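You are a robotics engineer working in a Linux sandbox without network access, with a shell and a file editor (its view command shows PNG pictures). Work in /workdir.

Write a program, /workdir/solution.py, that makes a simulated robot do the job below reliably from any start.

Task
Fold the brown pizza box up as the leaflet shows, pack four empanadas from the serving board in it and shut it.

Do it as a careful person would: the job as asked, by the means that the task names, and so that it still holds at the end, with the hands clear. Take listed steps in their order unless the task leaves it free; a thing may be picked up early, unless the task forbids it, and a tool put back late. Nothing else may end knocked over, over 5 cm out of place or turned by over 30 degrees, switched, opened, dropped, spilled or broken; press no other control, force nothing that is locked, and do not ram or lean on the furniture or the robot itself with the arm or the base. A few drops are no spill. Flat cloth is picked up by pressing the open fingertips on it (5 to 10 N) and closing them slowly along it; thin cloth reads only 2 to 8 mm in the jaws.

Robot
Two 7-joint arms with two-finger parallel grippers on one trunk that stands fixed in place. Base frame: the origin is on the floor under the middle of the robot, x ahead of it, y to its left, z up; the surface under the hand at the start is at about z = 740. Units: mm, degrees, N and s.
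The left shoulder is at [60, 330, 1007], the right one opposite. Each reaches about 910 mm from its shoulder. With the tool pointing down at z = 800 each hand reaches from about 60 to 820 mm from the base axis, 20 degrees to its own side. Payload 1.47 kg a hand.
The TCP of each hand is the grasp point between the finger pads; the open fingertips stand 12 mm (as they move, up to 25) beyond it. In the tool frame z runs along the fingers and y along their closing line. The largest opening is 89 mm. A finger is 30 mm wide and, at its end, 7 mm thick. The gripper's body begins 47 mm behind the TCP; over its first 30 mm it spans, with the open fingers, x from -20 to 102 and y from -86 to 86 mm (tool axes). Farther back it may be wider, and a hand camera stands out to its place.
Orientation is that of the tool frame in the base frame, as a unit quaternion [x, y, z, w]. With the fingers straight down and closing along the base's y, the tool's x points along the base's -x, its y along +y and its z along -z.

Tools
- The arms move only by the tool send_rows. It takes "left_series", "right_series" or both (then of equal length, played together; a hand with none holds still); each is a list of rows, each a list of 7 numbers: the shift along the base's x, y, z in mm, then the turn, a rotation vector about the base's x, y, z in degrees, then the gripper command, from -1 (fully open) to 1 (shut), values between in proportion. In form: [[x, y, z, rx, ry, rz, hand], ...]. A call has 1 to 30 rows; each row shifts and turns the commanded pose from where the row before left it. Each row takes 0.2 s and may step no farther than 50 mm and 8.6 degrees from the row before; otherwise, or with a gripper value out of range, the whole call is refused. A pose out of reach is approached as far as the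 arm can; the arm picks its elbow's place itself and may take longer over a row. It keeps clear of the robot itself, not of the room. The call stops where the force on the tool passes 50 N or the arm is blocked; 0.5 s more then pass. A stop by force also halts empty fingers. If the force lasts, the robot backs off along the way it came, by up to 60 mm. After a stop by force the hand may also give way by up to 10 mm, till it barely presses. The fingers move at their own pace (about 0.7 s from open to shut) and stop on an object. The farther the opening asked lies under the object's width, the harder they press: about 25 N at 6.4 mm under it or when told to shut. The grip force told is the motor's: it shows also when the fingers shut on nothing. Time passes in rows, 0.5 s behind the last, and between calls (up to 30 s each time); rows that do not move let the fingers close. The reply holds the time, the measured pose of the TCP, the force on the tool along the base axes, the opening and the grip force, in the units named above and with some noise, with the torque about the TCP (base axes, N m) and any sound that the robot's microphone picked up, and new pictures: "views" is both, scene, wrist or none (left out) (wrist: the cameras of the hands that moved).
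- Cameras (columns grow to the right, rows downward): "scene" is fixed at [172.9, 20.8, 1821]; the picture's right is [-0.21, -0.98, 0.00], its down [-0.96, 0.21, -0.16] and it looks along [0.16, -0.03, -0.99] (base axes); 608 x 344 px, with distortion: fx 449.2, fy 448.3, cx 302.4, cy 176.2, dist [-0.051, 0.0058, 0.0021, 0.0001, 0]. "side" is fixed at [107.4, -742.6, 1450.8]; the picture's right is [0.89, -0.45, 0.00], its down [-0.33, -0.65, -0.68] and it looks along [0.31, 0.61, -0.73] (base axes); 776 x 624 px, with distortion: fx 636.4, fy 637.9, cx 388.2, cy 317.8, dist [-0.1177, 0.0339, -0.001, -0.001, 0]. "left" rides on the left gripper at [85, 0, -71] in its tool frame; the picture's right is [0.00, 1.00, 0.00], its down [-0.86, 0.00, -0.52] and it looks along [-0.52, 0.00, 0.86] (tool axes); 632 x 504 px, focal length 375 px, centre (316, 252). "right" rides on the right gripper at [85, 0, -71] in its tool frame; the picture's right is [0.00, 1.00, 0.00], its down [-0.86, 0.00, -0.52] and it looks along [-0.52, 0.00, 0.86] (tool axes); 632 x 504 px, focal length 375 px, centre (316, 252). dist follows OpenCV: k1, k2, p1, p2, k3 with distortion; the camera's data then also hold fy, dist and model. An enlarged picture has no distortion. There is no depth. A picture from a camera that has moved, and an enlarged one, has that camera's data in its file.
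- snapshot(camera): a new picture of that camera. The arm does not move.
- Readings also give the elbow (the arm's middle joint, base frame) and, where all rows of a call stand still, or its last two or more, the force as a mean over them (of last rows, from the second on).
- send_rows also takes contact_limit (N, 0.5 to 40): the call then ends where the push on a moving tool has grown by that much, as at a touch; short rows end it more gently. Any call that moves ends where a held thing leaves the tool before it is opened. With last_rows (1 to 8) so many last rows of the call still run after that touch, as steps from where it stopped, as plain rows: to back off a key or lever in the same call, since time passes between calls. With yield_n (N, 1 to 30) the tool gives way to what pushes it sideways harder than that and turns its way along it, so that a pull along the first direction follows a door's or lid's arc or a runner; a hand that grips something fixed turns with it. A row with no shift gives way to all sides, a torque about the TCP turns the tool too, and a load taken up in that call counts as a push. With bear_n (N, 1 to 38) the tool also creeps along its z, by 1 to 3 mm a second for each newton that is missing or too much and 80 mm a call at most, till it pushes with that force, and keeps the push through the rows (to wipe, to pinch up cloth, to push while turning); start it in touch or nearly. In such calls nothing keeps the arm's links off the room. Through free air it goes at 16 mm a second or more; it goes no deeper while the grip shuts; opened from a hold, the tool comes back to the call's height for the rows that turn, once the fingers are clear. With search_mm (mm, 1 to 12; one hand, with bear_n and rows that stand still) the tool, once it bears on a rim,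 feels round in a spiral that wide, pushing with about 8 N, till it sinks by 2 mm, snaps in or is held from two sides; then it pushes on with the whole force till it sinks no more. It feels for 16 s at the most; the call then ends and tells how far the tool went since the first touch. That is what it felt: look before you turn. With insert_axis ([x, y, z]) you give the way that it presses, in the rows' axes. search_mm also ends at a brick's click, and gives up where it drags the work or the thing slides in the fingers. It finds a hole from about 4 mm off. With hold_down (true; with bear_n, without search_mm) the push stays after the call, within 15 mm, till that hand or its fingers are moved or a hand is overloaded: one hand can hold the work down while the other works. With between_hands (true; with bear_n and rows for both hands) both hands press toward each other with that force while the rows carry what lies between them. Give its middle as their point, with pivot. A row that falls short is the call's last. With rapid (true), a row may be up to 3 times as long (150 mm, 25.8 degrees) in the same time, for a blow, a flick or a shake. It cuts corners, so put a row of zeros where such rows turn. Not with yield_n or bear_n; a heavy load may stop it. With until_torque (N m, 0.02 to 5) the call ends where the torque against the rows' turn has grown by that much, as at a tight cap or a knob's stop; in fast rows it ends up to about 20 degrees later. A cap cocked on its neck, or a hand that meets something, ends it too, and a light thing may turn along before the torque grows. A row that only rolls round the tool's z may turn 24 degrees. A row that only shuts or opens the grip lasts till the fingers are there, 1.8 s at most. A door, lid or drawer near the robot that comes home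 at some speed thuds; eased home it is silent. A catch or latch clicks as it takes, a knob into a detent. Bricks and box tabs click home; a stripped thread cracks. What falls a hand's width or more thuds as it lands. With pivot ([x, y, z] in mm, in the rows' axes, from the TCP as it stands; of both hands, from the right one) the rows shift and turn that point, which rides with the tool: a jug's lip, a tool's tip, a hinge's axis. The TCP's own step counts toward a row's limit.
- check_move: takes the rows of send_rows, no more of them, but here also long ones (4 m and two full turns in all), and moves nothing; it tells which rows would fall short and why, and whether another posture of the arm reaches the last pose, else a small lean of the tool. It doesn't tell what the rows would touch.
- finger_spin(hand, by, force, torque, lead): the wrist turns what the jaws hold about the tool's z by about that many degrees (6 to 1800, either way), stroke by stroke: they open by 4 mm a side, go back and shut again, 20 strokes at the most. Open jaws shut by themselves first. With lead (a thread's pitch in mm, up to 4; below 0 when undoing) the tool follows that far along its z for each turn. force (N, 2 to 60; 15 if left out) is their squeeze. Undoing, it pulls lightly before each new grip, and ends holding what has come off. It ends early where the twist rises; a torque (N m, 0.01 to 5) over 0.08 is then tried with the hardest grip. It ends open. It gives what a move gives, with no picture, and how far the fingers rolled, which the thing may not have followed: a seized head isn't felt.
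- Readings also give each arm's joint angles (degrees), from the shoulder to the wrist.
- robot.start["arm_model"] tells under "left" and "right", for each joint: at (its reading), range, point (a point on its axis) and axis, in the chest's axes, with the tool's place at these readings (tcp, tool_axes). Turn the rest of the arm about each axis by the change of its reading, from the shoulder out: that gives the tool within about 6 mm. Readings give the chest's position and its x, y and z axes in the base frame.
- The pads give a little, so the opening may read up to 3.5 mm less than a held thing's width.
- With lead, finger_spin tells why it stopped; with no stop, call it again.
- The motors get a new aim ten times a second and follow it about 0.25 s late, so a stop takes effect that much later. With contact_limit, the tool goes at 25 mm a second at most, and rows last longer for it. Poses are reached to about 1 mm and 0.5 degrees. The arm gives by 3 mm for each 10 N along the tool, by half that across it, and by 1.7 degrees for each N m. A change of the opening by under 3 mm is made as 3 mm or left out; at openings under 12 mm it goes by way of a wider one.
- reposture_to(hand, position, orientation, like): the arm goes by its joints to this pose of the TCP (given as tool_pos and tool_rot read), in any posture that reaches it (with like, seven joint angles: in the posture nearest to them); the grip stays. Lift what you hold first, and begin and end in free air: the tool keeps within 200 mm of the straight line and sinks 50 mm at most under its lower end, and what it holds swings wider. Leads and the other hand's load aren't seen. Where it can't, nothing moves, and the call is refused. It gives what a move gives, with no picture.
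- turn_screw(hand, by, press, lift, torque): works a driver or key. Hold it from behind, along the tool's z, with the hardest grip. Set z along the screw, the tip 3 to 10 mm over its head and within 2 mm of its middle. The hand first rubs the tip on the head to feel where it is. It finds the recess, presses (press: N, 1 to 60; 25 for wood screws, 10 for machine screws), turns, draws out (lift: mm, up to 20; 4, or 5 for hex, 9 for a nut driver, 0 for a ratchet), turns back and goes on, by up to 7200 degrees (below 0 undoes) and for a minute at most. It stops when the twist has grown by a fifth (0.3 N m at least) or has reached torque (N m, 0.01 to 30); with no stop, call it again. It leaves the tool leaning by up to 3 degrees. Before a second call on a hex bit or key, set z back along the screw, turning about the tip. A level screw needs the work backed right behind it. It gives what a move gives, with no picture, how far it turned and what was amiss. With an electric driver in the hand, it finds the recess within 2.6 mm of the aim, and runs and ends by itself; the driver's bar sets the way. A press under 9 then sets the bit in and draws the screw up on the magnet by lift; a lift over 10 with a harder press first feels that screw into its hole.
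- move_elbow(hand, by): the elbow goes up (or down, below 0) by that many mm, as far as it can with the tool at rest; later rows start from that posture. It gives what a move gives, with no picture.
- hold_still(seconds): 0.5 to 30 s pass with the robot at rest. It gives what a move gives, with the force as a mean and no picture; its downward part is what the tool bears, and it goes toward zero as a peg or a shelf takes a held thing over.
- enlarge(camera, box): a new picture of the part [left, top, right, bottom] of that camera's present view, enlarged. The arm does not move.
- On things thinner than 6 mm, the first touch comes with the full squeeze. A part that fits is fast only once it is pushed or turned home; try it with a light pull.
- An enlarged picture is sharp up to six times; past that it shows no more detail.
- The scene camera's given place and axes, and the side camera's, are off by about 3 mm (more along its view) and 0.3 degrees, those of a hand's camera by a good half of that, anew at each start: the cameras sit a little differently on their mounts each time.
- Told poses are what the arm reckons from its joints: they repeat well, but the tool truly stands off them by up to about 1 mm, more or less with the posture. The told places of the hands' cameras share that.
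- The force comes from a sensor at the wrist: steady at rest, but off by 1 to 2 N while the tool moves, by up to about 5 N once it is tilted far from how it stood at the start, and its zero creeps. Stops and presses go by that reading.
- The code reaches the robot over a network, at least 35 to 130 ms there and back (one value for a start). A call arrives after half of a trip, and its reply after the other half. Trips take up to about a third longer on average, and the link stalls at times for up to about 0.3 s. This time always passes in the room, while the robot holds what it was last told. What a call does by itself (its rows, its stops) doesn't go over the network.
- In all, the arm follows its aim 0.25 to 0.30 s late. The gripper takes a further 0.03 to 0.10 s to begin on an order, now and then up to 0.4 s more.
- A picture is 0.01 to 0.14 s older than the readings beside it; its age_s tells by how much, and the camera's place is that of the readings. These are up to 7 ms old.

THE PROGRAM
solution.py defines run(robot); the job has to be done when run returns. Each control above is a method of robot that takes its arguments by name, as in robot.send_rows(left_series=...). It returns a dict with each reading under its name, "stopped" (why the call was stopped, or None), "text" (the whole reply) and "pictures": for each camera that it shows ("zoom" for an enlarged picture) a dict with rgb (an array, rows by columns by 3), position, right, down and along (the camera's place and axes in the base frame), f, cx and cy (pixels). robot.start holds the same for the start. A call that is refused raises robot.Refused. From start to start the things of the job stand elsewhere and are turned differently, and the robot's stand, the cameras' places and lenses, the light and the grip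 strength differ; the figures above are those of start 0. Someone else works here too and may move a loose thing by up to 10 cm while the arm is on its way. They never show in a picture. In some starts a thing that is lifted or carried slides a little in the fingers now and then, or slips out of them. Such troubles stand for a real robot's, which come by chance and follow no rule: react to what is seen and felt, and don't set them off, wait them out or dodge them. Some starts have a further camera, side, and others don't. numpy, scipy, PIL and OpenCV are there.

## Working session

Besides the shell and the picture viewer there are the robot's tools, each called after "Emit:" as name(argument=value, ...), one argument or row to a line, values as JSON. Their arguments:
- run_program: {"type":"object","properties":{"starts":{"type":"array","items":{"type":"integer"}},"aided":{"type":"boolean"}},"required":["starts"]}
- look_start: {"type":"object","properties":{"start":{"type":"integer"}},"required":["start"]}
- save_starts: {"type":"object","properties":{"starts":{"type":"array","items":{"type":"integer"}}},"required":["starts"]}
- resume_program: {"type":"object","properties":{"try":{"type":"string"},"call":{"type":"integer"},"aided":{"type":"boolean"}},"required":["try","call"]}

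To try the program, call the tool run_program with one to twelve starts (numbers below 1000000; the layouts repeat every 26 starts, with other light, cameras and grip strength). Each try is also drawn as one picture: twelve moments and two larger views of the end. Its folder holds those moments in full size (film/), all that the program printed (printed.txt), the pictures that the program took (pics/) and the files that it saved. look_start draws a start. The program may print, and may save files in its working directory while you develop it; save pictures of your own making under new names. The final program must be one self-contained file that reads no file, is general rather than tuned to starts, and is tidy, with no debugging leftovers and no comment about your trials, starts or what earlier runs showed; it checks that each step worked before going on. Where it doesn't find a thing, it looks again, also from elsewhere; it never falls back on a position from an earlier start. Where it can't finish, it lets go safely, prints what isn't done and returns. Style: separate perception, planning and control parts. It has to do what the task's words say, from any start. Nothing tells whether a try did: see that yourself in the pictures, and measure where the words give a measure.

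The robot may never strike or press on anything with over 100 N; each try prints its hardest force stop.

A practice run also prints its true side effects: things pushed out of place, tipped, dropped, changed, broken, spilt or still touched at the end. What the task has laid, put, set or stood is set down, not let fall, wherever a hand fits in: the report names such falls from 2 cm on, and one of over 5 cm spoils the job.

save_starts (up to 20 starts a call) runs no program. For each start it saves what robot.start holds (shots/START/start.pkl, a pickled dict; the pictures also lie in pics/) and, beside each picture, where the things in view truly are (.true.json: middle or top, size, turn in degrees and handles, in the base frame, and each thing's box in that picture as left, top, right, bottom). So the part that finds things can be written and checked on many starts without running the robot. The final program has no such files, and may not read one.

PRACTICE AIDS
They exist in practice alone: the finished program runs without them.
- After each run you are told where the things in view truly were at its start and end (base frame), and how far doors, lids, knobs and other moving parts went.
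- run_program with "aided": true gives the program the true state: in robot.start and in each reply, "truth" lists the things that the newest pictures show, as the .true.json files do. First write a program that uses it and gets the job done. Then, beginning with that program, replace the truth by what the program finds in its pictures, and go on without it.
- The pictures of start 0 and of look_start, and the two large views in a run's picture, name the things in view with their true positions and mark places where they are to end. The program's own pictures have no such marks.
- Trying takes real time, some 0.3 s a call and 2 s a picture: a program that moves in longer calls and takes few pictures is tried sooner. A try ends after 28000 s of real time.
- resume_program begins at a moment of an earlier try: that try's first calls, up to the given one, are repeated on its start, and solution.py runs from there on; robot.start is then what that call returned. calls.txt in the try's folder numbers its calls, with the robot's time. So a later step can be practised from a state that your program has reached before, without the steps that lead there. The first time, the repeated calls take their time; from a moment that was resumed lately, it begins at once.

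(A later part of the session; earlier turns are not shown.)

```bash
cd /workdir && cat src/p4_job.py
```

```text
class Step(NamedTuple):
    """A step of the job: where it is done, how, which creases it moves, and what it must achieve."""
    name: str
    station: str
    act: object
    creases: tuple
    done: object


class Job:
    """The steps of the job, each checked and, if need be, repeated."""

    TRIES = 5
    HOLD_FORCE, BRACE_FORCE, SLIDE_FORCE = 30, 5, 12
    SLIP_ALLOWANCE = 1.25
    LOCKED_FRONT = {"front wall": 89.5, "wall top": 90, "inner wall": 90, "near side": 89.4, "far side": 89.4,
                    "near front ear": 88, "far front ear": 88}

    def __init__(self, robot):
        self.rig = Rig(robot)
        self.eyes = Eyes(robot, self.rig.offsets)
        self.box = self.room = self.holder = None
        self.locked = ()
        self.views = []

    def steps(self):
        def folded(name, station, act, creases, least, also=()):
            return Step(name, station, act, (*creases, *also), lambda: all(self.box[c] > least for c in creases))

        def ears(end):
            return [ear_name(side, end) for side in (NEAR, FAR)]

        return [
            *(folded(f"folding the {side_name(side)} up", side_name(side), partial(self.fold_side, side),
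                     [side_name(side)], 72, [ear_name(side, FRONT), ear_name(side, BACK)]) for side in (FAR, NEAR)),
            folded("folding the back ears in", "back ears", partial(self.fold_ears, BACK), ears(BACK), 75),
            folded("folding the front ears in", "front", partial(self.fold_ears, FRONT), ears(FRONT), 75),
            Step("folding and locking the front wall", "front", self.fold_front, ("front wall", "wall top"),
                 lambda: bool(self.locked)),
            folded("raising the back wall", "lid", self.raise_back_wall, ["back wall"], 18, ["lid"]),
            *(folded(f"folding the lid's {wing_name(side)}", "lid", partial(self.fold_wing, side),
                     [wing_name(side)], 82) for side in (FAR, NEAR)),
            folded("folding the lid's flap", "lid", self.fold_flap, ["flap"], 35, ["back wall", "lid"]),
            Step("packing four empanadas", "packing", self.pack, (), lambda: len(self.sort_empanadas()[0]) == 4),
            Step("shutting the box", "closing", self.shut, ("lid",), lambda: self.box["lid"] > 82),
        ]

    def run(self):
        steps = self.steps()
        while steps and self.carry_out(steps[0]):
            steps.pop(0)
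        self.let_go()
        print("Not done: " + "; ".join(step.name for step in steps) if steps else "The box is packed and shut.")

    def carry_out(self, step):
        fresh = self.room is not None
        for _ in range(self.TRIES):
            try:
                if not fresh:
                    self.survey(step.creases if self.box else ())
                    if step.done():
                        return True
                self.place(step.station)
                step.act()
                self.survey(step.creases)
                if step.done():
                    return True
                raise Failed("the pictures don't show it done")
            except Failed as trouble:
                print(f"Trouble with {step.name}: {trouble}")
                self.let_go()
                fresh = False
        return False

    def let_go(self):
        """Free both hands and draw them back from the box."""
        rig = self.rig
        for hand in sorted(HANDS, key=lambda hand: hand in rig.holding):
            try:
                if hand in rig.holding:
                    rig.release(hand)
                elif rig.tip_height(hand) < 230:
                    rig.sync(hand)
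                    pose = rig.told[hand].opened(min(OPEN, rig.opening(hand) + 14))
                    back = pose.moved(-70 * pose.rotation[:, 2])
                    rig.move(**{hand: [pose.slow(3), back, rig.above(hand, back, 70)]}, step=20)
            except Failed as trouble:
                print(f"Trouble drawing the {hand} hand back: {trouble}")
        self.holder = None

    # Looking

    def survey(self, unsure=()):
        """Overlook the table with each free hand, and find the box and what stands round it."""
        hands = [hand for hand in HANDS if hand not in self.rig.holding]
        x = float(np.clip(self.box["x"] + 20, 400, 500)) if self.box else 470.0
        for shift in (0, -70, 50):
            for hand in hands:
                self.rig.travel(hand, lookout(hand, x + shift))
            self.views = [self.eyes.look(hand, overview=True) for hand in hands]
            fit = self.box and track_box(self.views, self.box, self.locked, unsure)
            if not (fit and fit.sure()):
                extra = [self.eyes.look("scene")] if shift else []
                found = find_box(self.views + extra, self.box or Box({"x": x, "y": 0, "yaw": 180})).box
                fit = track_box(self.views, found, self.locked, unsure)
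            if fit.sure():
                self.box = fit.box
                if len(hands) == len(HANDS):
                    self.room = Room(self.views, self.box)
                return
        raise Failed("the box can't be made out")

    def look(self, hand, unsure=()):
        """Measure the box again from where a hand stands, just before it touches."""
        view = self.eyes.look(hand)
        fit = track_box([view], self.box, self.locked, unsure)
        if fit.contradicted():
            raise Failed("the box isn't as expected")
        moved = np.linalg.norm(fit.box.origin - self.box.origin) + 2 * abs(wrap(fit.box["yaw"] - self.box["yaw"]))
        self.box = fit.box
        if moved > 15:
            raise Failed("the box has moved")
        return view

    def calibrate(self):
        """Learn how the hand cameras sit, and how the arms disagree, by looking at the blank from all round."""
        fits = {}
        for hand, poses in CALIBRATION_POSES.items():
            home, views = self.rig.told[hand], []
            for pose in poses:
                self.travel(hand, pose)
                views.append(self.look(hand))
            self.rig.travel(hand, home)
            views.append(self.look(hand))
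            fits[hand] = Fit(views, self.box, {"x": 5, "y": 5, "yaw": 2})
            if fits[hand].support() < 0.85:
                raise Failed("the pictures of the blank disagree")
        offset = fits["left"].box.origin - fits["right"].box.origin
        if np.linalg.norm(offset) > 7:
            raise Failed("the blank has moved")
        self.rig.offsets.update(left=offset / 2, right=-offset / 2)
        self.eyes.mounts = {hand: fits[hand].mounts[hand] for hand in HANDS}

    def expect(self, angles):
        self.box = self.box.changed(angles)

    # Moving in the box frame

    def move(self, **arguments):
        return self.rig.move(**{name: [pose.on(self.box) for pose in value] if name in HANDS else value
                                for name, value in arguments.items()})

    def travel(self, hand, pose):
        self.rig.travel(hand, pose.on(self.box))

    def force(self, hand):
        return self.rig.force(hand) @ self.box.axes

    def approach(self, hand, pose):
        """Bring a hand to just above pose, looking on the way and feeling for walls in the way."""
        self.rig.travel(hand, self.rig.above(hand, pose.on(self.box), 190))
        self.look(hand)
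        self.move(**{hand: [pose.moved(70 * W)]})
        if self.move(**{hand: [pose.moved(4 * W)]}, step=5, contact_limit=5):
            raise Failed(f"the {hand} hand met something on its way down")

    def hold(self, hand, pose, against=np.zeros(3)):
        """Hold the base down with one hand, braced against a push, unless it is held there already."""
        if self.holder is not pose:
            self.unhold()
            self.approach(hand, pose)
            self.rig.hold(hand, pose.on(self.box), self.HOLD_FORCE, -self.BRACE_FORCE * self.box.axes @ against)
            self.holder = pose

    def unhold(self):
        """End any hold, and look round with both hands."""
        if self.rig.holding:
            for hand in HANDS:
                self.rig.release(hand)
            self.holder = None
            self.survey()

    # Sliding the box to where the hands can work on it

    def place(self, station):
        if any(pose is self.holder for _, pose in STATIONS[station]):
            return
        self.unhold()
        for _ in range(4):
            if self.locked:
                movers = [("left", front_jaws(-18.5, 25, 11.5))]
            else:
                flat = self.box["front wall"] + self.box["wall top"] + self.box["inner wall"] < 10
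                movers = [("left", presser(0, -135 if flat else -30, 270, 6, 0)), ("right", presser(0, 200, 90, 0, 0))]
            goal = Placer(self.rig.arms, self.room).choose(self.box, station, movers)
            if goal is None:
                break
            self.slide(dict(movers), goal)
            self.survey()
        if not self.eyes.mounts:
            self.calibrate()

    def slide(self, movers, goal):
        """Slide the box to goal: a tray by its front wall, a blank under a fingertip of each hand."""
        for hand, pose in movers.items():
            self.approach(hand, pose)
        start = self.box
        change = {"x": goal["x"] - start["x"], "y": goal["y"] - start["y"], "yaw": wrap(goal["yaw"] - start["yaw"])}
        count = math.ceil((math.hypot(change["x"], change["y"]) + 3.5 * abs(change["yaw"])) / 10) + 1
        boxes = [start.changed({name: start[name] + share * change[name] for name in change})
                 for share in np.linspace(0, 1 if self.locked else self.SLIP_ALLOWANCE, count + 1)]

        if self.locked:
            pose = movers["left"]
            self.rig.move(left=[pose.on(start).slow(5), pose.opened(0).on(start).slow(5),
                                *(pose.opened(0).on(box) for box in boxes)])
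        else:
            ways = {hand: [self.rig.pressed(hand, pose.on(box), self.SLIDE_FORCE) for box in boxes]
                    for hand, pose in movers.items()}
            self.rig.move(**{hand: [way[0].slow(6)] for hand, way in ways.items()})
            self.rig.move(**{hand: [way[0].slow(4), *way] for hand, way in ways.items()}, bear_n=self.SLIDE_FORCE)
        self.box = goal
        ends = {hand: pose.on(boxes[-1]) for hand, pose in movers.items()}
        self.rig.move(**{hand: [pose.moved(2 * W).slow(5), pose.moved(65 * W), self.rig.above(hand, pose, 130)]
                         for hand, pose in ends.items()})

    # Folding

    def lift_edge(self, hand, pusher, out, crease, length, push, top):
        """Lift a flat panel by pressing the fingers' narrow side on its cut edge and swinging it up.

        pusher(distance, w) is the pose at that distance from the crease, in the direction out.
        """
        for _ in range(4):
            self.travel(hand, pusher(length + 7, 130))
            self.look(hand, [crease])
            start = max(0.0, self.box[crease])
            edge = length * cos(start)
            self.move(**{hand: [pusher(length + 7, 4)]})
            if start > 35:
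                return
            self.rig.tare(hand)
            away = unit((self.rig.told[hand].position - self.rig.arms[hand].shoulder) * [1, 1, 0])
            rise = -0.2 * (self.box.axes @ out) @ away
            pose = pusher(edge - push / 3, -0.8 + rise * push * 2 / 3)
            self.move(**{hand: [pusher(length + 7, -0.4).slow(5), pusher(edge + 1, -0.8).slow(4), pose.slow(4)]})
            for _ in range(4):
                force = self.force(hand)
                if force @ out > push - 1.5 and force[2] < 5:
                    break
                more = np.clip(push - force @ out, 0, 8)
                pose = pose.moved(-out * self.rig.GIVE * more + W * (rise * more + 0.4 * (force[2] - 2)))
                self.move(**{hand: [pose]}, step=2)
            self.move(**{hand: [pose.moved(out * (length * cos(a) - edge) + W * (length * (sin(a) - sin(start)) + 0.5))
                                for a in np.arange(start + 4, top + 1, 4)]})
            if self.force(hand) @ out > 2:
                return
            self.move(**{hand: [pusher(length + 7, length * sin(top)), pusher(length + 7, 130)]})
        raise Failed(f"the {crease} slips off the fingers")

    def fold_side(self, side):
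        """Lift a side and press it right over, so that it springs back to about upright."""
        pusher = partial(side_pusher, side)
        self.hold("left", side_holder(side), against=-side * U)
        self.lift_edge("right", pusher, side * U, side_name(side), SIDE_HEIGHT, push=15, top=52)
        self.expect({side_name(side): 82, ear_name(side, FRONT): -30, ear_name(side, BACK): -30})
        self.move(right=[pusher(13, 36), pusher(-10, 36), pusher(-44, 36)], step=5)
        for out, w, force in ((-53, 28, 12), (-57, 23, 18), (-59, 20, 22), (-60, 17, 25), (-60, 13, 25)):
            self.rig.move(right=[self.rig.pressed("right", pusher(out, w).on(self.box), force)], step=4)
            if self.rig.tip_height("right") < 18.6 or np.linalg.norm(self.force("right")) > 40:
                break
        self.move(right=[pusher(-48, 36), pusher(-15, 38), pusher(0, 38).slow(4), pusher(14, 38).slow(6),
                         pusher(25, 45)], step=8)
        self.move(right=[pusher(35, 150)])
        self.rig.release("left")
        self.holder = None

    def fold_ears(self, end):
        """Sweep both ears at one end well past square, so that they stay about square."""
        hand, holder = ("right", ("left", BACK_EAR_HOLDER)) if end == BACK else ("left", ("right", FRONT_HOLDER, V))
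        self.hold(*holder)
        for side in (NEAR, FAR):
            name, pusher = ear_name(side, end), partial(ear_pusher, side, end)
            if self.box[name] > 75:
                continue
            self.travel(hand, pusher(-78, 58, 150))
            self.look(hand, [name])
            self.expect({name: 86})
            self.move(**{hand: [pusher(-78, 58), *map(pusher, np.linspace(-65, 148, 19))]})
            self.move(**{hand: [*map(pusher, np.linspace(138, 35, 10)), pusher(35, 46, 70)]})
            if end == FRONT:
                self.right_side(side)
            self.move(**{hand: [pusher(35, 46, 150)]})

    def right_side(self, side):
        """Press a side's front ear down till the side stands upright, and ease off."""
        pusher = partial(ear_pusher, side, FRONT, 88, 26)
        self.move(left=[pusher(70), pusher(56), pusher(45).slow(5)])
        self.move(left=[pusher(52).slow(7), pusher(70)])

    def fold_front(self):
        """Raise the front wall, roll the inner wall over the ears and press its tabs into their slots."""
        self.hold("right", FRONT_HOLDER, against=V)
        if self.rolled() < 30:
            self.crease_wall_top()
        self.travel("left", front_jaws(70, 170))
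        self.look("left", ["front wall", "wall top"])
        if self.rolled() < 30:
            raise Failed("the front wall's top hasn't creased")
        if self.rolled() < 80:
< truncated lines 311-346 >
...eturn front_jaws(out - 50, w, out)

        self.move(left=[behind(112 * cos(start) + 3, 125), behind(112 * cos(start) + 3, 100 * sin(start) - 9),
                        *(behind(100 * cos(a) + 1.5, 100 * sin(a) - 11) for a in np.arange(start + 2, 84, 5)),
                        behind(11, 88)])
        self.move(left=[behind(11, 40), top_folder(84, 0, 19).slow(5)], step=12)
        self.expect({"front wall": 24, "wall top": 48})
        self.move(left=[top_folder(84 - 78 * s, 20 * s ** 2, 19 - 3 * s, min(4, 12 * s))
                        for s in np.linspace(0.05, 1, 24)])
        self.move(left=[top_folder(6 + 24 * s, 20 - 20 * s, 16 + 29 * s) for s in np.linspace(0.12, 1, 8)]
                  + [top_folder(30, 0, 45).moved(100 * W)], step=25)

    def roll_inner_wall(self):
        """Push the front wall upright and the inner wall over the ears, then fold it down with a fingertip."""
        wall, top = self.box["front wall"], self.rolled()
        start = top_roller(wall, top).moved(-12 * V)
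        self.move(left=[start.moved(60 * W), start])
        self.expect({"front wall": 38, "wall top": 52, "inner wall": 3})
        self.move(left=[top_roller(wall + (89 - wall) * s, top + (85 - top) * s ** 2) for s in np.linspace(0, 1, 26)])
        self.move(left=[front_jaws(-33, 55, outer) for outer in np.linspace(-33, 24, 13)])
        self.move(left=[front_jaws(-33, 41, 24)], step=3)
        if self.force("left")[1] < -4:
            raise Failed("the inner wall has slipped from under the finger")
        self.move(left=[front_jaws(-33, 36, 19).slow(2), front_jaws(-32, 32, 5).slow(4)])

    def catch_inner_wall(self):
        """With both its creases soft already: push the front wall up with one finger, the other above the inner wall."""
        wall = self.box["front wall"]
        self.move(left=[top_catcher(wall, 45).moved([0, -12, 90]), top_catcher(wall, 45).moved(-12 * V)], step=20)
        self.move(left=[top_catcher(wall + (88 - wall) * s, 45 - 20 * s) for s in np.linspace(0, 1, 12)])
        self.move(left=[front_jaws(-33, 31, 4).slow(10)])

    def lock_front(self, u):
        """Pinch the inner wall upright at its foot, then press the wall's top down, u mm from the pinch."""
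        pinch = front_jaws(-18, 6, 2).opened(0)
        self.move(left=[front_jaws(-27, 22, 4).slow(3)])
        if self.move(left=[front_jaws(-27, 6, 4).slow(6)], contact_limit=25):
            raise Failed("the inner wall is jammed")
        self.move(left=[pinch.slow(6)])
        for _ in range(4):
            pinch = pinch.moved(-4 * V)
            self.move(left=[pinch.slow(3)])
            if self.rig.opening("left") < 13:
                break
        if not 6 < self.rig.opening("left") < 13:
            raise Failed("the inner wall won't go down")
        self.expect(self.LOCKED_FRONT)
        above = front_jaws(-4, 60).moved(u * U)
        self.move(left=[pinch.opened(20).slow(5), front_jaws(-14, 60, 7), above.slow(4)], step=15)
        self.move(left=[above.moved(-7 * W), above.moved(-17 * W).slow(8)], step=10)
        self.move(left=[above.moved(10 * W)], step=10)

    def pinched(self, what):
        if not 1.2 < self.rig.opening("right") < 6:
            raise Failed(f"the jaws have missed the {what}")

    def raise_back_wall(self):
        """Lift the lid's end off the table, take it by the flap and swing the back wall up."""
        self.hold("left", LID_HOLDER)
        length = FLAP_V + FLAP_LENGTH - LID_V
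        if self.box["back wall"] + self.box["lid"] < 8:
            self.lift_edge("right", lid_pusher, V, "lid", length, push=10, top=36)
            self.expect({"lid": 14})
            self.move(right=[lid_pusher(length + 7, length * sin(30)), lid_pusher(length + 7, 170)], step=12)
        self.travel("right", lid_pusher(length + 7, 200))
        self.look("right", ["lid"])
        wall, lid = self.box["back wall"], self.box["lid"]
        if wall + lid < 6.5:
            raise Failed("the lid fell back")
        jaws = partial(flap_jaws, opening=30, elevation=max(35, wall + lid))
        self.move(right=[jaws(wall, lid + 25, 0, -50), jaws(wall, lid + 5, 0, -40), jaws(wall, lid, 0, -15)])
        self.move(right=[jaws(wall, lid, 0, 24)], step=10)
        self.move(right=[jaws(wall + 2, max(lid, 20), 0, 24), flap_jaws(wall + 2, max(lid, 20), 8, 24).slow(5)], step=10)
        self.pinched("flap")
        self.expect({"back wall": 32, "lid": 17})
        self.move(right=[flap_jaws(4 + 16 * s, 22 + 24 * s, 8 - 8 * s, 24) for s in np.linspace(0, 1, 9)]
                  + [flap_jaws(20 + 72 * s, 46 - 36 * s, -14 * s, 24 - 2 * s) for s in np.linspace(0.08, 1, 14)])
        self.move(right=[flap_jaws(92 - 42 * s, 10 + 15 * s, 14 * s - 14, 22 + 2 * s) for s in np.linspace(0.1, 1, 10)])
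        self.move(right=[flap_jaws(46, 25, 0, 24, 40).slow(6), flap_jaws(44, 24, 0, -70, 40)], step=15)

    def fold_wing(self, side):
        """Turn a wing in with the jaws, then squeeze it flat on the lid, so that it stays square."""
        name = wing_name(side)
        self.hold("left", LID_HOLDER)

        def posed(maker):
            return partial(maker, self.box["back wall"], self.box["lid"], side)

        self.travel("right", posed(wing_jaws)(60, 255, 40))
        self.move(right=[posed(wing_jaws)(self.box[name], 200, 40)])
        self.look("right")
        if self.box[name] < 58:
            jaws, start = posed(wing_jaws), max(0.0, self.box[name])
            self.move(right=[jaws(start, 170, 40), jaws(start, 121, 40)], step=20)
            self.move(right=[jaws(start, 121).slow(4)])
            self.pinched(name)
            self.expect({name: 66})
            self.move(right=[jaws(a, 121) for a in np.linspace(start + 7, 132, 18)])
            self.move(right=[jaws(a, 121) for a in np.linspace(125, 70, 8)])
            self.move(right=[jaws(70, 121, 25).slow(4), jaws(70, 200, 25)], step=25)
        self.move(right=[posed(wing_squeezer)(35, 200), posed(wing_squeezer)(48, 175)])
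        self.look("right")
        squeezer = posed(wing_squeezer)
        self.expect({name: 90})
        self.move(right=[squeezer(48)], step=20)
        self.move(right=[squeezer(11), squeezer(5, rear=0, front=32)], step=5)
        self.move(right=[squeezer(-10, rear=0, front=29)], step=5)
        self.move(right=[squeezer(-10, rear=3, front=3).slow(4)])
        self.move(right=[squeezer(-10, rear=-5).slow(6), squeezer(5, rear=-6).slow(3), squeezer(22).slow(6),
                         squeezer(48), squeezer(40, 190), squeezer(-50, 260)])

    def fold_flap(self):
        """Take the flap by its end and turn it in past square."""
        self.hold("left", LID_HOLDER)
        self.travel("right", flap_jaws(*self.lid_angles(), -90, 40))
        self.look("right")
        wall, lid, flap = self.lid_angles()
        self.move(right=[flap_jaws(wall, lid, flap, -30, 40), flap_jaws(wall, lid, flap, 24, 40)], step=15)
        self.move(right=[flap_jaws(wall, lid, flap, 24).slow(5)])
        self.pinched("flap")
        self.expect({"flap": 50, "back wall": 26})
        self.move(right=[flap_jaws(20, 2, a, 24) for a in np.linspace(flap + 12, 104, 13)])
        self.move(right=[flap_jaws(20 + (wall - 20) * s, 2 + (lid - 2) * s, 104 - 47 * s, 24)
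                         for s in np.linspace(0.15, 1, 7)])
        self.move(right=[flap_jaws(wall, lid, 57, 24, 40).slow(5), flap_jaws(wall, lid, 57, -70, 40)], step=20)

    def lid_angles(self):
        return self.box["back wall"], self.box["lid"], self.box["flap"]

    # Packing

    BOARD_Z, FLOOR_Z = TABLE_Z + 12, TABLE_Z + CARD
    TOUCH, SQUEEZE, LEAST_GRIP, LEAST_WEIGHT = 45.4, 42.7, 1.0, 0.3

    def in_box(self, point):
        u, v, _ = self.box.to_local(point)
        return abs(u) < SIDE_U and abs(v) < WALL_V

    def sort_empanadas(self):
        """The empanadas in the latest survey: those in their slots, by slot, and the others."""
        seen = []
        for view in self.views:
            seen += [e for e in find_empanadas(view, self.BOARD_Z) if not self.in_box(e.foot)]
            seen += [e for e in find_empanadas(view, self.FLOOR_Z) if self.in_box(e.foot)]
        packed, loose, taken = {}, [], []
        for empanada in sorted(seen, key=lambda e: -e.score):
            if len(taken) == 4 or any(np.linalg.norm(empanada.foot - foot) < 32 for foot in taken):
                continue
            taken.append(empanada.foot)
            offsets = np.abs(self.box.to_local(empanada.foot)[:2] - SLOTS)
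            slot = SLOTS[np.argmin(offsets.sum(1))]
            askew = abs(wrap(2 * (empanada.yaw - self.box["yaw"]))) / 2
            if offsets.max(1).min() < 14 and askew < 18:
                packed[slot] = empanada
            else:
                loose.append(empanada)
        return packed, loose

    def pack(self):
        for _ in range(8):
            packed, loose = self.sort_empanadas()
            if len(packed) == 4:
                return
            if not loose:
                self.search_table()
                packed, loose = self.sort_empanadas()
            if not loose:
                raise Failed("an empanada is missing")
            slot = next(slot for slot in SLOTS if slot not in packed)
            self.carry(min(loose, key=lambda e: np.linalg.norm(e.foot - self.box.origin)), slot)
            self.survey()

    def search_table(self):
        """Add pictures from other places to the latest survey."""
        self.views.append(self.eyes.look("scene"))
        for x, y in ((560, 330), (380, 400), (470, 20)):
            self.rig.travel("left", Pose(np.array([x, y, 1130.0]), tool_down(0, -15), OPEN))
            self.views.append(self.eyes.look("left"))

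    def measure_empanada(self, empanada):
        """Look at an empanada from right above it; returns it and the azimuth at which to take it."""
        for _ in range(3):
            azimuth = grasp_azimuth(self.rig.arms["left"], self.room, empanada)
            self.rig.travel("left", tips_at(empanada.foot + 135 * W, tool_down(azimuth), OPEN))
            view = self.eyes.look("left")
            x, y, _ = empanada.foot
            ring = view.project(empanada.foot + np.array([[34 * heading(empanada.yaw + a) for a in (70, 110, 250, 290)]]))
            z = self.FLOOR_Z if self.in_box(empanada.foot) else \
                TABLE_Z if view.sample(view.table, ring).mean() > 0.6 else self.BOARD_Z
            found = find_empanadas(view, z, 1.0, (x - 110, x + 110), (y - 110, y + 110))
            if not found:
                break
            before, empanada = empanada, min(found, key=lambda e: np.linalg.norm(e.foot - empanada.foot))
            if np.linalg.norm((empanada.foot - before.foot)[:2]) < 15:
                return empanada, azimuth + wrap(2 * (empanada.yaw - azimuth)) / 2
        raise Failed("the empanada isn't where it was")

    def carry(self, empanada, slot):
        """Take an empanada to its slot. One that slips out on the way is left for the next survey to find."""
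        empanada, azimuth = self.measure_empanada(empanada)
        rig = self.rig

        def at(foot, height, angle, opening=self.SQUEEZE):
            return tips_at(foot + height * W, tool_down(angle), 46).opened(opening)

        def target():
            foot = self.box.to_base((*slot, CARD))
            middle = outward(rig.arms["left"], foot)
            return foot, middle + wrap(self.box["yaw"] + 180 - middle)

        def set_down(foot, angle):
            rig.move(left=[at(foot, 10, angle), at(foot, 4, angle).slow(3)], step=5, contact_limit=4)
            rig.grip("left", 54)
            rig.move(left=[at(foot, 130, angle, 54)], step=25)

        rig.move(left=[at(empanada.foot, 45, azimuth, 62)])
        if rig.move(left=[at(empanada.foot, 4, azimuth, 62)], step=5, contact_limit=2.5):
            raise Failed("the fingers met something beside the empanada")
        empty = rig.load("left")
        rig.grip("left", self.TOUCH)
        rig.grip("left", self.SQUEEZE)
        rig.move(left=[at(empanada.foot, 14, azimuth).slow(2)])
        if rig.grip_force("left") < self.LEAST_GRIP and rig.load("left") - empty < self.LEAST_WEIGHT:
            set_down(empanada.foot, azimuth)
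            raise Failed("the jaws have missed the empanada")
        high = 72 + TABLE_Z - empanada.foot[2]
        foot, angle = target()
        midway = at((foot + empanada.foot) / 2, high, (azimuth + angle) / 2)
        try:
            rig.move(left=[at(empanada.foot, high, azimuth), midway, at(foot, 70, angle)], step=25)
            self.look("right")
        except Failed:
            rig.move(left=[midway, at(empanada.foot, high, azimuth), at(empanada.foot, 36, azimuth)], step=20)
            set_down(empanada.foot, azimuth)
            raise
        foot, angle = target()
        rig.move(left=[at(foot, 70, angle), at(foot, 36, angle)], step=15)
        set_down(foot, angle)

    # Shutting

    def shut(self):
        """Push the lid over with one hand while the other steers the flap in behind the front wall."""
        self.travel("left", flap_guide(-190, 170))
        wall, lid, _ = self.lid_angles()
        self.travel("right", lid_closer(wall, lid, 0).moved([0, 60, 130]))
        self.look("right")
        wall, lid, _ = self.lid_angles()
        first = lid_closer(wall, lid, 0)
        self.move(right=[first.moved([0, 20, 40]), first.moved(15 * V)])
        self.move(right=[first], step=8)
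        self.move(right=[lid_closer(wall + (92 - wall) * s, lid + (30 - lid) * s, 128 - 60 * max(0, s - 0.55))
                         for s in np.linspace(0.05, 1, 20)])
        self.move(right=[lid_closer(92, 30 + 20 * s, 101 - 20 * s, s) for s in np.linspace(0.2, 1, 5)])
        self.move(right=[lid_closer(92, 50 + 15 * s, 81 - 11 * s, 1 + s) for s in np.linspace(0.2, 1, 5)])
        if self.force("right")[2] > 9:
            raise Failed("the wings have caught on the sides")
        tips = [flap_crease(91, 65) - FLAP_LENGTH * slope(a) for a in np.linspace(26, 80, 10)]
        self.move(left=[flap_guide(tips[0][1] - 15, tips[0][2] - 12)])
        self.move(left=[flap_guide(v + 1, w - 12) for _, v, w in tips])
        self.move(left=[flap_guide(-64, 58).slow(5)], right=[lid_closer(91, 76, 70, 3, 8).slow(5)])
        self.move(left=[flap_guide(-70, 58).slow(5)], right=[lid_closer(91, 83, 70, 4, 2).slow(5)])
        press = presser(-25, -55, 270, 12, 0, w=50)
        self.move(left=[flap_guide(-90, 62), flap_guide(-90, 110), press.moved(37 * W)], step=15)
        self.expect({"back wall": 88, "lid": 92, "flap": 88})
        self.move(left=[press.moved(10 * W).slow(5), press.slow(6)])
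        caught = self.force("left")[2] > 8
        self.move(left=[press.moved(37 * W), flap_guide(-150, 180)],
                  right=[tips_at((25, 30, 100), tool_down(90)), tips_at((25, 150, 190), tool_down(90))], step=20)
        if caught:
            raise Failed("the flap has caught on the front wall")


def run(robot):
    Job(robot).run()
```

```bash
cd /workdir && sed -n 305,350p src/p4_job.py
```

```text
            self.crease_wall_top()
        self.travel("left", front_jaws(70, 170))
        self.look("left", ["front wall", "wall top"])
        if self.rolled() < 30:
            raise Failed("the front wall's top hasn't creased")
        if self.rolled() < 80:
            self.roll_inner_wall()
        elif self.rolled() < 150:
            self.catch_inner_wall()
        else:
            self.move(left=[front_jaws(-33, 90, 15), front_jaws(-33, 31, 15)], step=10)
        self.expect({"front wall": 45, "wall top": 50, "inner wall": 35})
        self.move(left=[front_jaws(-26, 22, 3), front_jaws(-16, 16, 2)], step=4)
        if self.rig.opening("left") > 33:
            raise Failed("the inner wall won't go down")
        for u in (0, 45, -70, 0):
            self.lock_front(u)
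            if self.rig.clicks >= 2:
                self.locked = tuple(self.LOCKED_FRONT)
                self.move(left=[front_jaws(-4, 150)])
                return
            self.move(left=[front_jaws(-30, 70, 8), front_jaws(-30, 22, 6)], step=10)
        raise Failed("the tabs don't click into their slots")

    def rolled(self):
        return self.box["wall top"] + self.box["inner wall"]

    def crease_wall_top(self):
        """Stand the front panels up, then press the front wall down again while the inner wall stays upright."""
        if self.box["front wall"] < 20:
            self.lift_edge("left", front_pusher, -V, "front wall", 100, push=15, top=52)
            self.expect({"front wall": 33})
            self.move(left=[front_pusher(35, 80), front_pusher(15, 82)], step=9)
            self.move(left=[front_pusher(50, 78), front_pusher(95, 70), front_pusher(105, 130)], step=9)
        self.travel("left", front_jaws(60, 150, 110))
        self.look("left", ["front wall"])
        start = self.box["front wall"]
        if start < 20:
            raise Failed("the front wall fell back")

        def behind(out, w):
            return front_jaws(out - 50, w, out)

        self.move(left=[behind(112 * cos(start) + 3, 125), behind(112 * cos(start) + 3, 100 * sin(start) - 9),
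                        *(behind(100 * cos(a) + 1.5, 100 * sin(a) - 11) for a in np.arange(start + 2, 84, 5)),
                        behind(11, 88)])
```

```bash
cd /workdir && cat src/p2_plan.py
```

```text
# ----------------------------------------------------------------------------------------------
# Planning
# ----------------------------------------------------------------------------------------------

OPEN = 88.9
FINGER_HALF = 15.0


class Pose(NamedTuple):
    """A hand's TCP, orientation and opening, and the least number of rows to get there."""
    position: np.ndarray
    rotation: np.ndarray
    opening: float = 0.0
    rows: int = 1

    def slow(self, rows):
        return self._replace(rows=rows)

    def opened(self, opening):
        return self._replace(opening=opening)

    def moved(self, shift):
        return self._replace(position=self.position + shift, rows=1)

    def on(self, box):
        """This box-frame pose in the base frame."""
        return self._replace(position=box.to_base(self.position), rotation=box.axes @ self.rotation)


def tip_length(opening):
    """How far the fingertips stand beyond the TCP; the fingers swing on 55 mm links."""
    return math.sqrt(55 ** 2 - (opening / 2 - 9) ** 2) - 29.9


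def tool_axes(x, z):
    return np.array([x, np.cross(z, x), z]).T


def heading(azimuth):
    return np.array([cos(azimuth), sin(azimuth), 0.0])


def tool_down(azimuth, lean=0.0):
    """Fingers down with the camera toward azimuth, and the hand leaning that way by lean."""
    return turned(heading(azimuth + 90), lean) @ tool_axes(heading(azimuth), -W)


def tips_at(point, rotation, opening=0.0, lead=0.0):
    """Pose with the fingertips at point; with lead, their edge that faces away from the camera."""
    return Pose(np.asarray(point, float) - rotation @ [-lead, 0, tip_length(opening)], rotation, opening)


def presser(u, v, azimuth, lean=0.0, opening=OPEN, w=CARD):
    """Pose in which the fingertips just touch the card."""
    return tips_at((u, v, w + 14 * abs(sin(lean))), tool_down(azimuth, lean), opening)


def side_holder(side):
    return presser(-side * 68, -20, 180 if side == NEAR else 0)


BACK_EAR_HOLDER = presser(0, -60, 270, 12)
FRONT_HOLDER = presser(0, 68, 90, 15)
LID_HOLDER = presser(0, -22, 270, 12)


def side_pusher(side, out, w):
    """Shut fingers with their narrow side out mm outside a side wall's crease; over the base, clear of the holder."""
    v = np.interp(out, (-44, 0), (48, 10))
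    return tips_at((side * (SIDE_U + out), v, w), tool_down(0 if side == NEAR else 180, -2), lead=FINGER_HALF)


def ear_pusher(side, end, angle, radius=46, w=8):
    azimuth = 90 if end == BACK else 30 if side == NEAR else 150
    point = side * (SIDE_U - radius * sin(angle)), end * (EAR_V + radius * cos(angle)), w
    return tips_at(point, tool_down(azimuth))


def front_pusher(out, w):
    return tips_at((0, -WALL_V - out, w), tool_down(270, -2), lead=FINGER_HALF)


def front_jaws(inner, w, outer=None):
    """Jaws across the front wall, with their pads at these distances outside its crease."""
    outer = inner if outer is None else outer
    return tips_at((15, -WALL_V - (inner + outer) / 2, w), tool_down(180), outer - inner)


def top_crease(wall):
    """How far out and up the crease along the top of the front wall lies."""
    return 48 * cos(wall), CARD / 2 + 48 * sin(wall)


def top_folder(wall, lean, opening, push=0.0):
    """Jaws astride the front panels: one fingertip inside the front wall, the other pad behind the inner wall."""
    tip = -WALL_V * V + CARD / 2 * W + 38 * slope(180 - wall) + (CARD / 2 - push) * slope(90 - wall)
    return tips_at(tip + 15 * U + opening / 2 * slope(180 - lean), tool_axes(-U, -slope(90 - lean)), opening)


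def top_catcher(wall, lean, opening=42.0):
    """Jaws leaning away from the box, with the lower fingertip on the front wall's outer face."""
    tip = -WALL_V * V + CARD / 2 * W + 38 * slope(180 - wall) - CARD / 2 * slope(90 - wall)
    return tips_at(tip + 15 * U + opening / 2 * slope(lean), tool_axes(-U, -slope(90 + lean)), opening)


def top_roller(wall, top):
    """Shut fingers that touch the inner wall's outer face near its end."""
    out, w = top_crease(wall)
    angle = wall + top
    over = max(0.0, -cos(angle))
    radius = 38 + 3 * over ** 2
    out += max(radius * cos(angle), 52 * cos(angle)) + 8.5 - 1.5 * over
    return front_jaws(out, w + radius * sin(angle) + 1.5 * over)


def lid_pusher(out, w):
    return tips_at((0, LID_V + out, w), tool_down(90, -2), lead=FINGER_HALF)


def slope(angle):
    return np.array([0, cos(angle), sin(angle)])


def lid_frame(wall, lid):
    """The lid's crease, the direction along the lid, and the direction out of its inner face."""
    crease = WALL_V * V + CARD / 2 * W + (LID_V - WALL_V) * slope(wall)
    return crease, slope(wall + lid), slope(wall + lid + 90)


def flap_crease(wall, lid):
    crease, along, _ = lid_frame(wall, lid)
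    return crease + (FLAP_V - LID_V) * along


def flap_jaws(wall, lid, flap, depth, opening=0.0, elevation=None):
    """Jaws reaching depth mm over the end of the lid's flap, in line with it unless told otherwise."""
    way = slope(wall + lid + flap)
    rotation = tool_axes(-U, -way if elevation is None else -slope(elevation))
    return tips_at(flap_crease(wall, lid) + (FLAP_LENGTH - depth) * way, rotation, opening)


def wing_jaws(wall, lid, side, angle, along_lid, opening=0.0):
    """Jaws on a wing that is folded by angle, coming along the lid and leaning out to clear the flap."""
    crease, along, inward = lid_frame(wall, lid)
    way = side * cos(angle) * U + sin(angle) * inward
    rotation = tool_axes(sin(14) * along - cos(14) * way, -cos(14) * along - sin(14) * way)
    return tips_at(crease + side * WING_U * U + along_lid * along + 30 * way, rotation, opening)


def wing_squeezer(wall, lid, side, out, along_lid=112, rear=-9, front=26):
    """Jaws astride the lid's edge, out mm outside a wing's crease, with their pads behind and before it."""
    crease, along, inward = lid_frame(wall, lid)
    rotation = tool_axes(cos(14) * side * U - sin(14) * along, -cos(14) * along - sin(14) * side * U)
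    point = crease + side * (WING_U + out) * U + along_lid * along + (rear + front) / 2 * inward
    return tips_at(point, rotation, front - rear)


SLOTS = ((-54, -23), (54, -23), (-54, 39), (54, 39))


def lid_closer(wall, lid, radius, sink=0.0, lean=15):
    """A fingertip behind the lid: at the flap's crease while the lid is low, then radius mm up the lid."""
    crease, along, inward = lid_frame(wall, lid)
    if wall + lid < 75:
        point = flap_crease(wall, lid) - CARD / 2 * inward - 25 * slope(75)
    else:
        point = crease + radius * along + (sink - CARD / 2) * inward
    return tips_at(point + 25 * U, tool_down(90, lean), lead=FINGER_HALF)


def flap_guide(v, w):
    return tips_at((-25, v, w), tool_down(270, 12), lead=FINGER_HALF)


def lookout(hand, x):
    """Base-frame pose from which a hand's camera overlooks its half of the table."""
    if hand == "left":
        return Pose(np.array([x, 170, 1185.0]), tool_down(90, -18), OPEN)
    return Pose(np.array([x, -330, 1185.0]), tool_down(270, -15), OPEN)


CALIBRATION_POSES = {
    "right": [tips_at((u, v, w), tool_down(azimuth), OPEN)
              for u, v, w, azimuth in ((0, 255, 170, 90), (-105, 110, 200, 180), (0, -110, 170, 270))],
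    "left": [tips_at((u, v, w), tool_down(azimuth), OPEN)
             for u, v, w, azimuth in ((0, -120, 170, 270), (-95, -80, 200, 180), (0, -50, 190, 90))],
}


def side_station(side):
    return [("left", side_holder(side)), ("left", side_holder(side).moved(70 * W)), *(("right", side_pusher(side, *p)) for p in ((57, 0), (55, 130), (-60, 11)))]


def ear_station(hand, end):
    return [(hand, ear_pusher(side, end, *p)) for side in (NEAR, FAR) for p in ((-78, 58), (-78, 58, 110), (0,), (140,))]


def lid_station():
    wall, lid = 32, 17
    poses = [flap_jaws(0, 14, 0, -40, 30, 35), flap_jaws(92, 10, -14, 22), flap_jaws(20, 2, 104, 24)]
    for side in (NEAR, FAR):
        poses += [wing_jaws(wall, lid, side, 0, 180, 40), wing_jaws(wall, lid, side, 132, 121),
                  wing_squeezer(wall, lid, side, 48, 180), wing_squeezer(wall, lid, side, 48)]
    return [("left", LID_HOLDER), *(("right", pose) for pose in poses)]


STATIONS = {
    "far side": side_station(FAR),
    "near side": side_station(NEAR),
    "back ears": [("left", BACK_EAR_HOLDER), *ear_station("right", BACK)],
    "front": [("right", FRONT_HOLDER), *ear_station("left", FRONT), ("left", front_pusher(107, 0))],
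    "lid": [("right", lid_pusher(200, 0)), *lid_station()],
    "packing": [("left", tips_at((u, v, w), tool_down(180), 54)) for u, v in SLOTS for w in (7, 100)],
    "closing": [("right", lid_closer(26, 17, 0)), ("right", lid_closer(91, 76, 70)), ("left", flap_guide(-150, 130))],
}


def hand_points(pose):
    """Points that outline the fingers, the gripper's body, the camera and the wrist."""
    finger, body = pose.opening / 2 + 7, 62 + 0.27 * pose.opening
    points = [(x, s * y, z) for s in (-1, 1) for x, y, z in (
        (-FINGER_HALF, finger, tip_length(pose.opening)), (FINGER_HALF, finger, tip_length(pose.opening)),
        (0, body, -50), (104, 25, -55), (-65, 20, -100), (0, 55, -247))]
    return pose.position + np.array(points) @ pose.rotation.T


class Arm:
    """An arm's kinematics, from the model that the robot gives."""

    def __init__(self, start, hand):
        model, chest = start["arm_model"][hand], np.array(start["chest axes"]).T
        self.at = np.array(model["at"], float)
        self.low, self.high = np.array(model["range"], float).T
        self.points = np.array(model["point"]) @ chest.T + start["chest position"]
        self.axes = np.array([unit(chest @ axis) for axis in model["axis"]])
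        self.tcp = chest @ model["tcp"] + start["chest position"]
        self.tool = chest @ np.array(model["tool_axes"]).T
        self.shoulder = self.points[1]

    def forward(self, joints):
        """The TCP, the tool's axes and the Jacobian at these joint angles."""
        rot, shift, points, axes = np.eye(3), np.zeros(3), [], []
        for point, axis, angle in zip(self.points, self.axes, joints - self.at):
            points.append(rot @ point + shift)
            axes.append(rot @ axis)
            turn = turned(axis, angle)
            rot, shift = rot @ turn, shift + rot @ (point - turn @ point)
        tcp = rot @ self.tcp + shift
        return tcp, rot @ self.tool, np.vstack([np.cross(axes, tcp - points).T, np.transpose(axes)])

    def inverse(self, pose):
        """Joint angles with the elbow straight up that reach a pose, or None."""
        way = pose.position - 200 * pose.rotation[:, 2] - self.shoulder
        joints = np.array([math.degrees(math.atan2(way[1], way[0])) * self.axes[0, 2], 17, 0, 109, 0, 52, 0])
        camera = self.forward(joints)[1].T @ pose.rotation[:, 0]
        joints[6] = math.degrees(math.atan2(camera[1], camera[0])) * np.sign(self.axes[6] @ self.tool[:, 2])
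        free, weight = [0, 1, 3, 4, 5, 6], np.array([1 / 300] * 3 + [1] * 3)
        for _ in range(60):
            tcp, rotation, jacobian = self.forward(joints)
            error = weight * np.r_[pose.position - tcp, np.radians(to_rotvec(pose.rotation @ rotation.T))]
            if np.abs(error).max() < 2e-3:
                joints[6] = wrap(joints[6])
                return joints
            jacobian = weight[:, None] * jacobian[:, free]
            step = np.degrees(jacobian.T @ np.linalg.solve(jacobian @ jacobian.T + 1e-3 * np.eye(6), error))
            joints[free] += step * min(1, 28 / np.abs(step).max())
        return None

    def reach_margin(self, tcp, tool_z):
        """How far the wrist is inside the shell that it can reach, for arrays of poses."""
        way = tcp - 247 * tool_z - self.shoulder
        length = np.linalg.norm(way, axis=-1)
        across = np.sqrt(np.maximum(0, 1 - ((way * tool_z).sum(-1) / length) ** 2))
        stretch = length - 76 * across
        return np.minimum(622 - stretch, stretch - 150)


class Placer:
    """Chooses where the box should lie, so that both hands reach it and touch nothing else."""

    YAW, YAW_RANGE, ENOUGH = 188, 16, 12
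    MOUNTING_PLATE_X = 160

    def __init__(self, arms, room):
        self.arms, self.room = arms, room

    @staticmethod
    def spread_out(places, points, shift=1):
        """Box-frame points (or, without shift, directions) at each of the places (x, y, yaw)."""
        c, s = (f(np.radians(places[:, 2:])) for f in (np.cos, np.sin))
        u, v, w = np.atleast_2d(points).T
        return np.stack([shift * places[:, :1] + c * u - s * v, shift * places[:, 1:2] + s * u + c * v,
                         shift * TABLE_Z + w + 0 * c], -1)

    def robot_clearance(self, points):
        return np.minimum.reduce([np.linalg.norm(points[..., :2] - arm.shoulder[:2], axis=-1) - 85
                                  for arm in self.arms.values()])

    def plate_clearance(self, points):
        return np.maximum(points[..., 0] - self.MOUNTING_PLATE_X, points[..., 2] - TABLE_Z)

    def reach(self, places, poses):
        return np.minimum.reduce([self.arms[hand].reach_margin(
            self.spread_out(places, pose.position), self.spread_out(places, pose.rotation[:, 2], 0))[:, 0]
            for hand, pose in poses])

    def margin(self, places, poses):
        """The least room, in mm, that these hand poses leave with the box at each place."""
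        points = self.spread_out(places, np.concatenate([hand_points(pose) for _, pose in poses]))
        corners = self.spread_out(places, [(u, v, 0) for u in (-SIDE_U, SIDE_U) for v in (-WALL_V, WALL_V)])
        return np.minimum.reduce([
            self.reach(places, poses), self.room.clearance(points).min(1) - 12,
            self.robot_clearance(points).min(1) - 30, 2 * (self.plate_clearance(points).min(1) - 10),
            self.room.read(self.room.inset, corners).min(1),
            3 * (self.YAW_RANGE - np.abs(wrap(places[:, 2] - self.YAW)))])

    def box_clearance(self, places, box):
        points = self.spread_out(places, box.to_local(box.place(RIM_PANEL, RIM)[::6]))
        return np.minimum(self.room.clearance(points), self.robot_clearance(points)).min(1)

    def choose(self, box, station, movers):
        """A better place for the work at this station, or None if the box may stay where it is."""
        here = np.array([[box["x"], box["y"], self.YAW + wrap(box["yaw"] - self.YAW)]])
        now = self.margin(here, STATIONS[station])[0]
        if now >= 0:
            return None
        places = np.mgrid[290:620:10, -330:40:10, 172:205:4].reshape(3, -1).T.astype(float)
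        places = places[self.reach(places, movers) > -5]
        margin = self.margin(places, STATIONS[station])
        places, margin = places[margin > now + 5], margin[margin > now + 5]
        score = np.minimum(margin, self.ENOUGH) - 0.01 * np.linalg.norm((places - here) * [1, 1, 3], axis=1)
        names = list(STATIONS)
        for rank, later in enumerate(names[names.index(station) + 1:]):
            score += 0.25 * 0.6 ** rank * np.clip(self.margin(places, STATIONS[later]), -30, self.ENOUGH)
        tight = self.box_clearance(here, box)[0]
        for share in np.linspace(1, 0.125, 8):
            free = self.box_clearance(here + share * (places - here), box) >= min(12, tight - 2 + 14 * share)
            places, score = places[free], score[free]
        if not len(places):
            return None
        return box.changed(dict(zip(("x", "y", "yaw"), places[np.argmax(score)])))


def outward(arm, point):
    """Azimuth from an arm's shoulder to a point; a camera turned that way has the wrist mid-range."""
    return math.degrees(math.atan2(point[1] - arm.shoulder[1], point[0] - arm.shoulder[0]))


def grasp_azimuth(arm, room, empanada):
    """Which way the camera should face to take an empanada across its width."""
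    middle = outward(arm, empanada.foot)

    def merit(azimuth):
        points = hand_points(tips_at(empanada.foot, tool_down(azimuth), 62))
        twist = abs(azimuth - middle)
        return min(room.leaflet_clearance(points).min(), 20) - 0.02 * twist - 3 * max(0, twist - 150)

    return max((middle + wrap(empanada.yaw + flip - middle) for flip in (0, 180)), key=merit)
```

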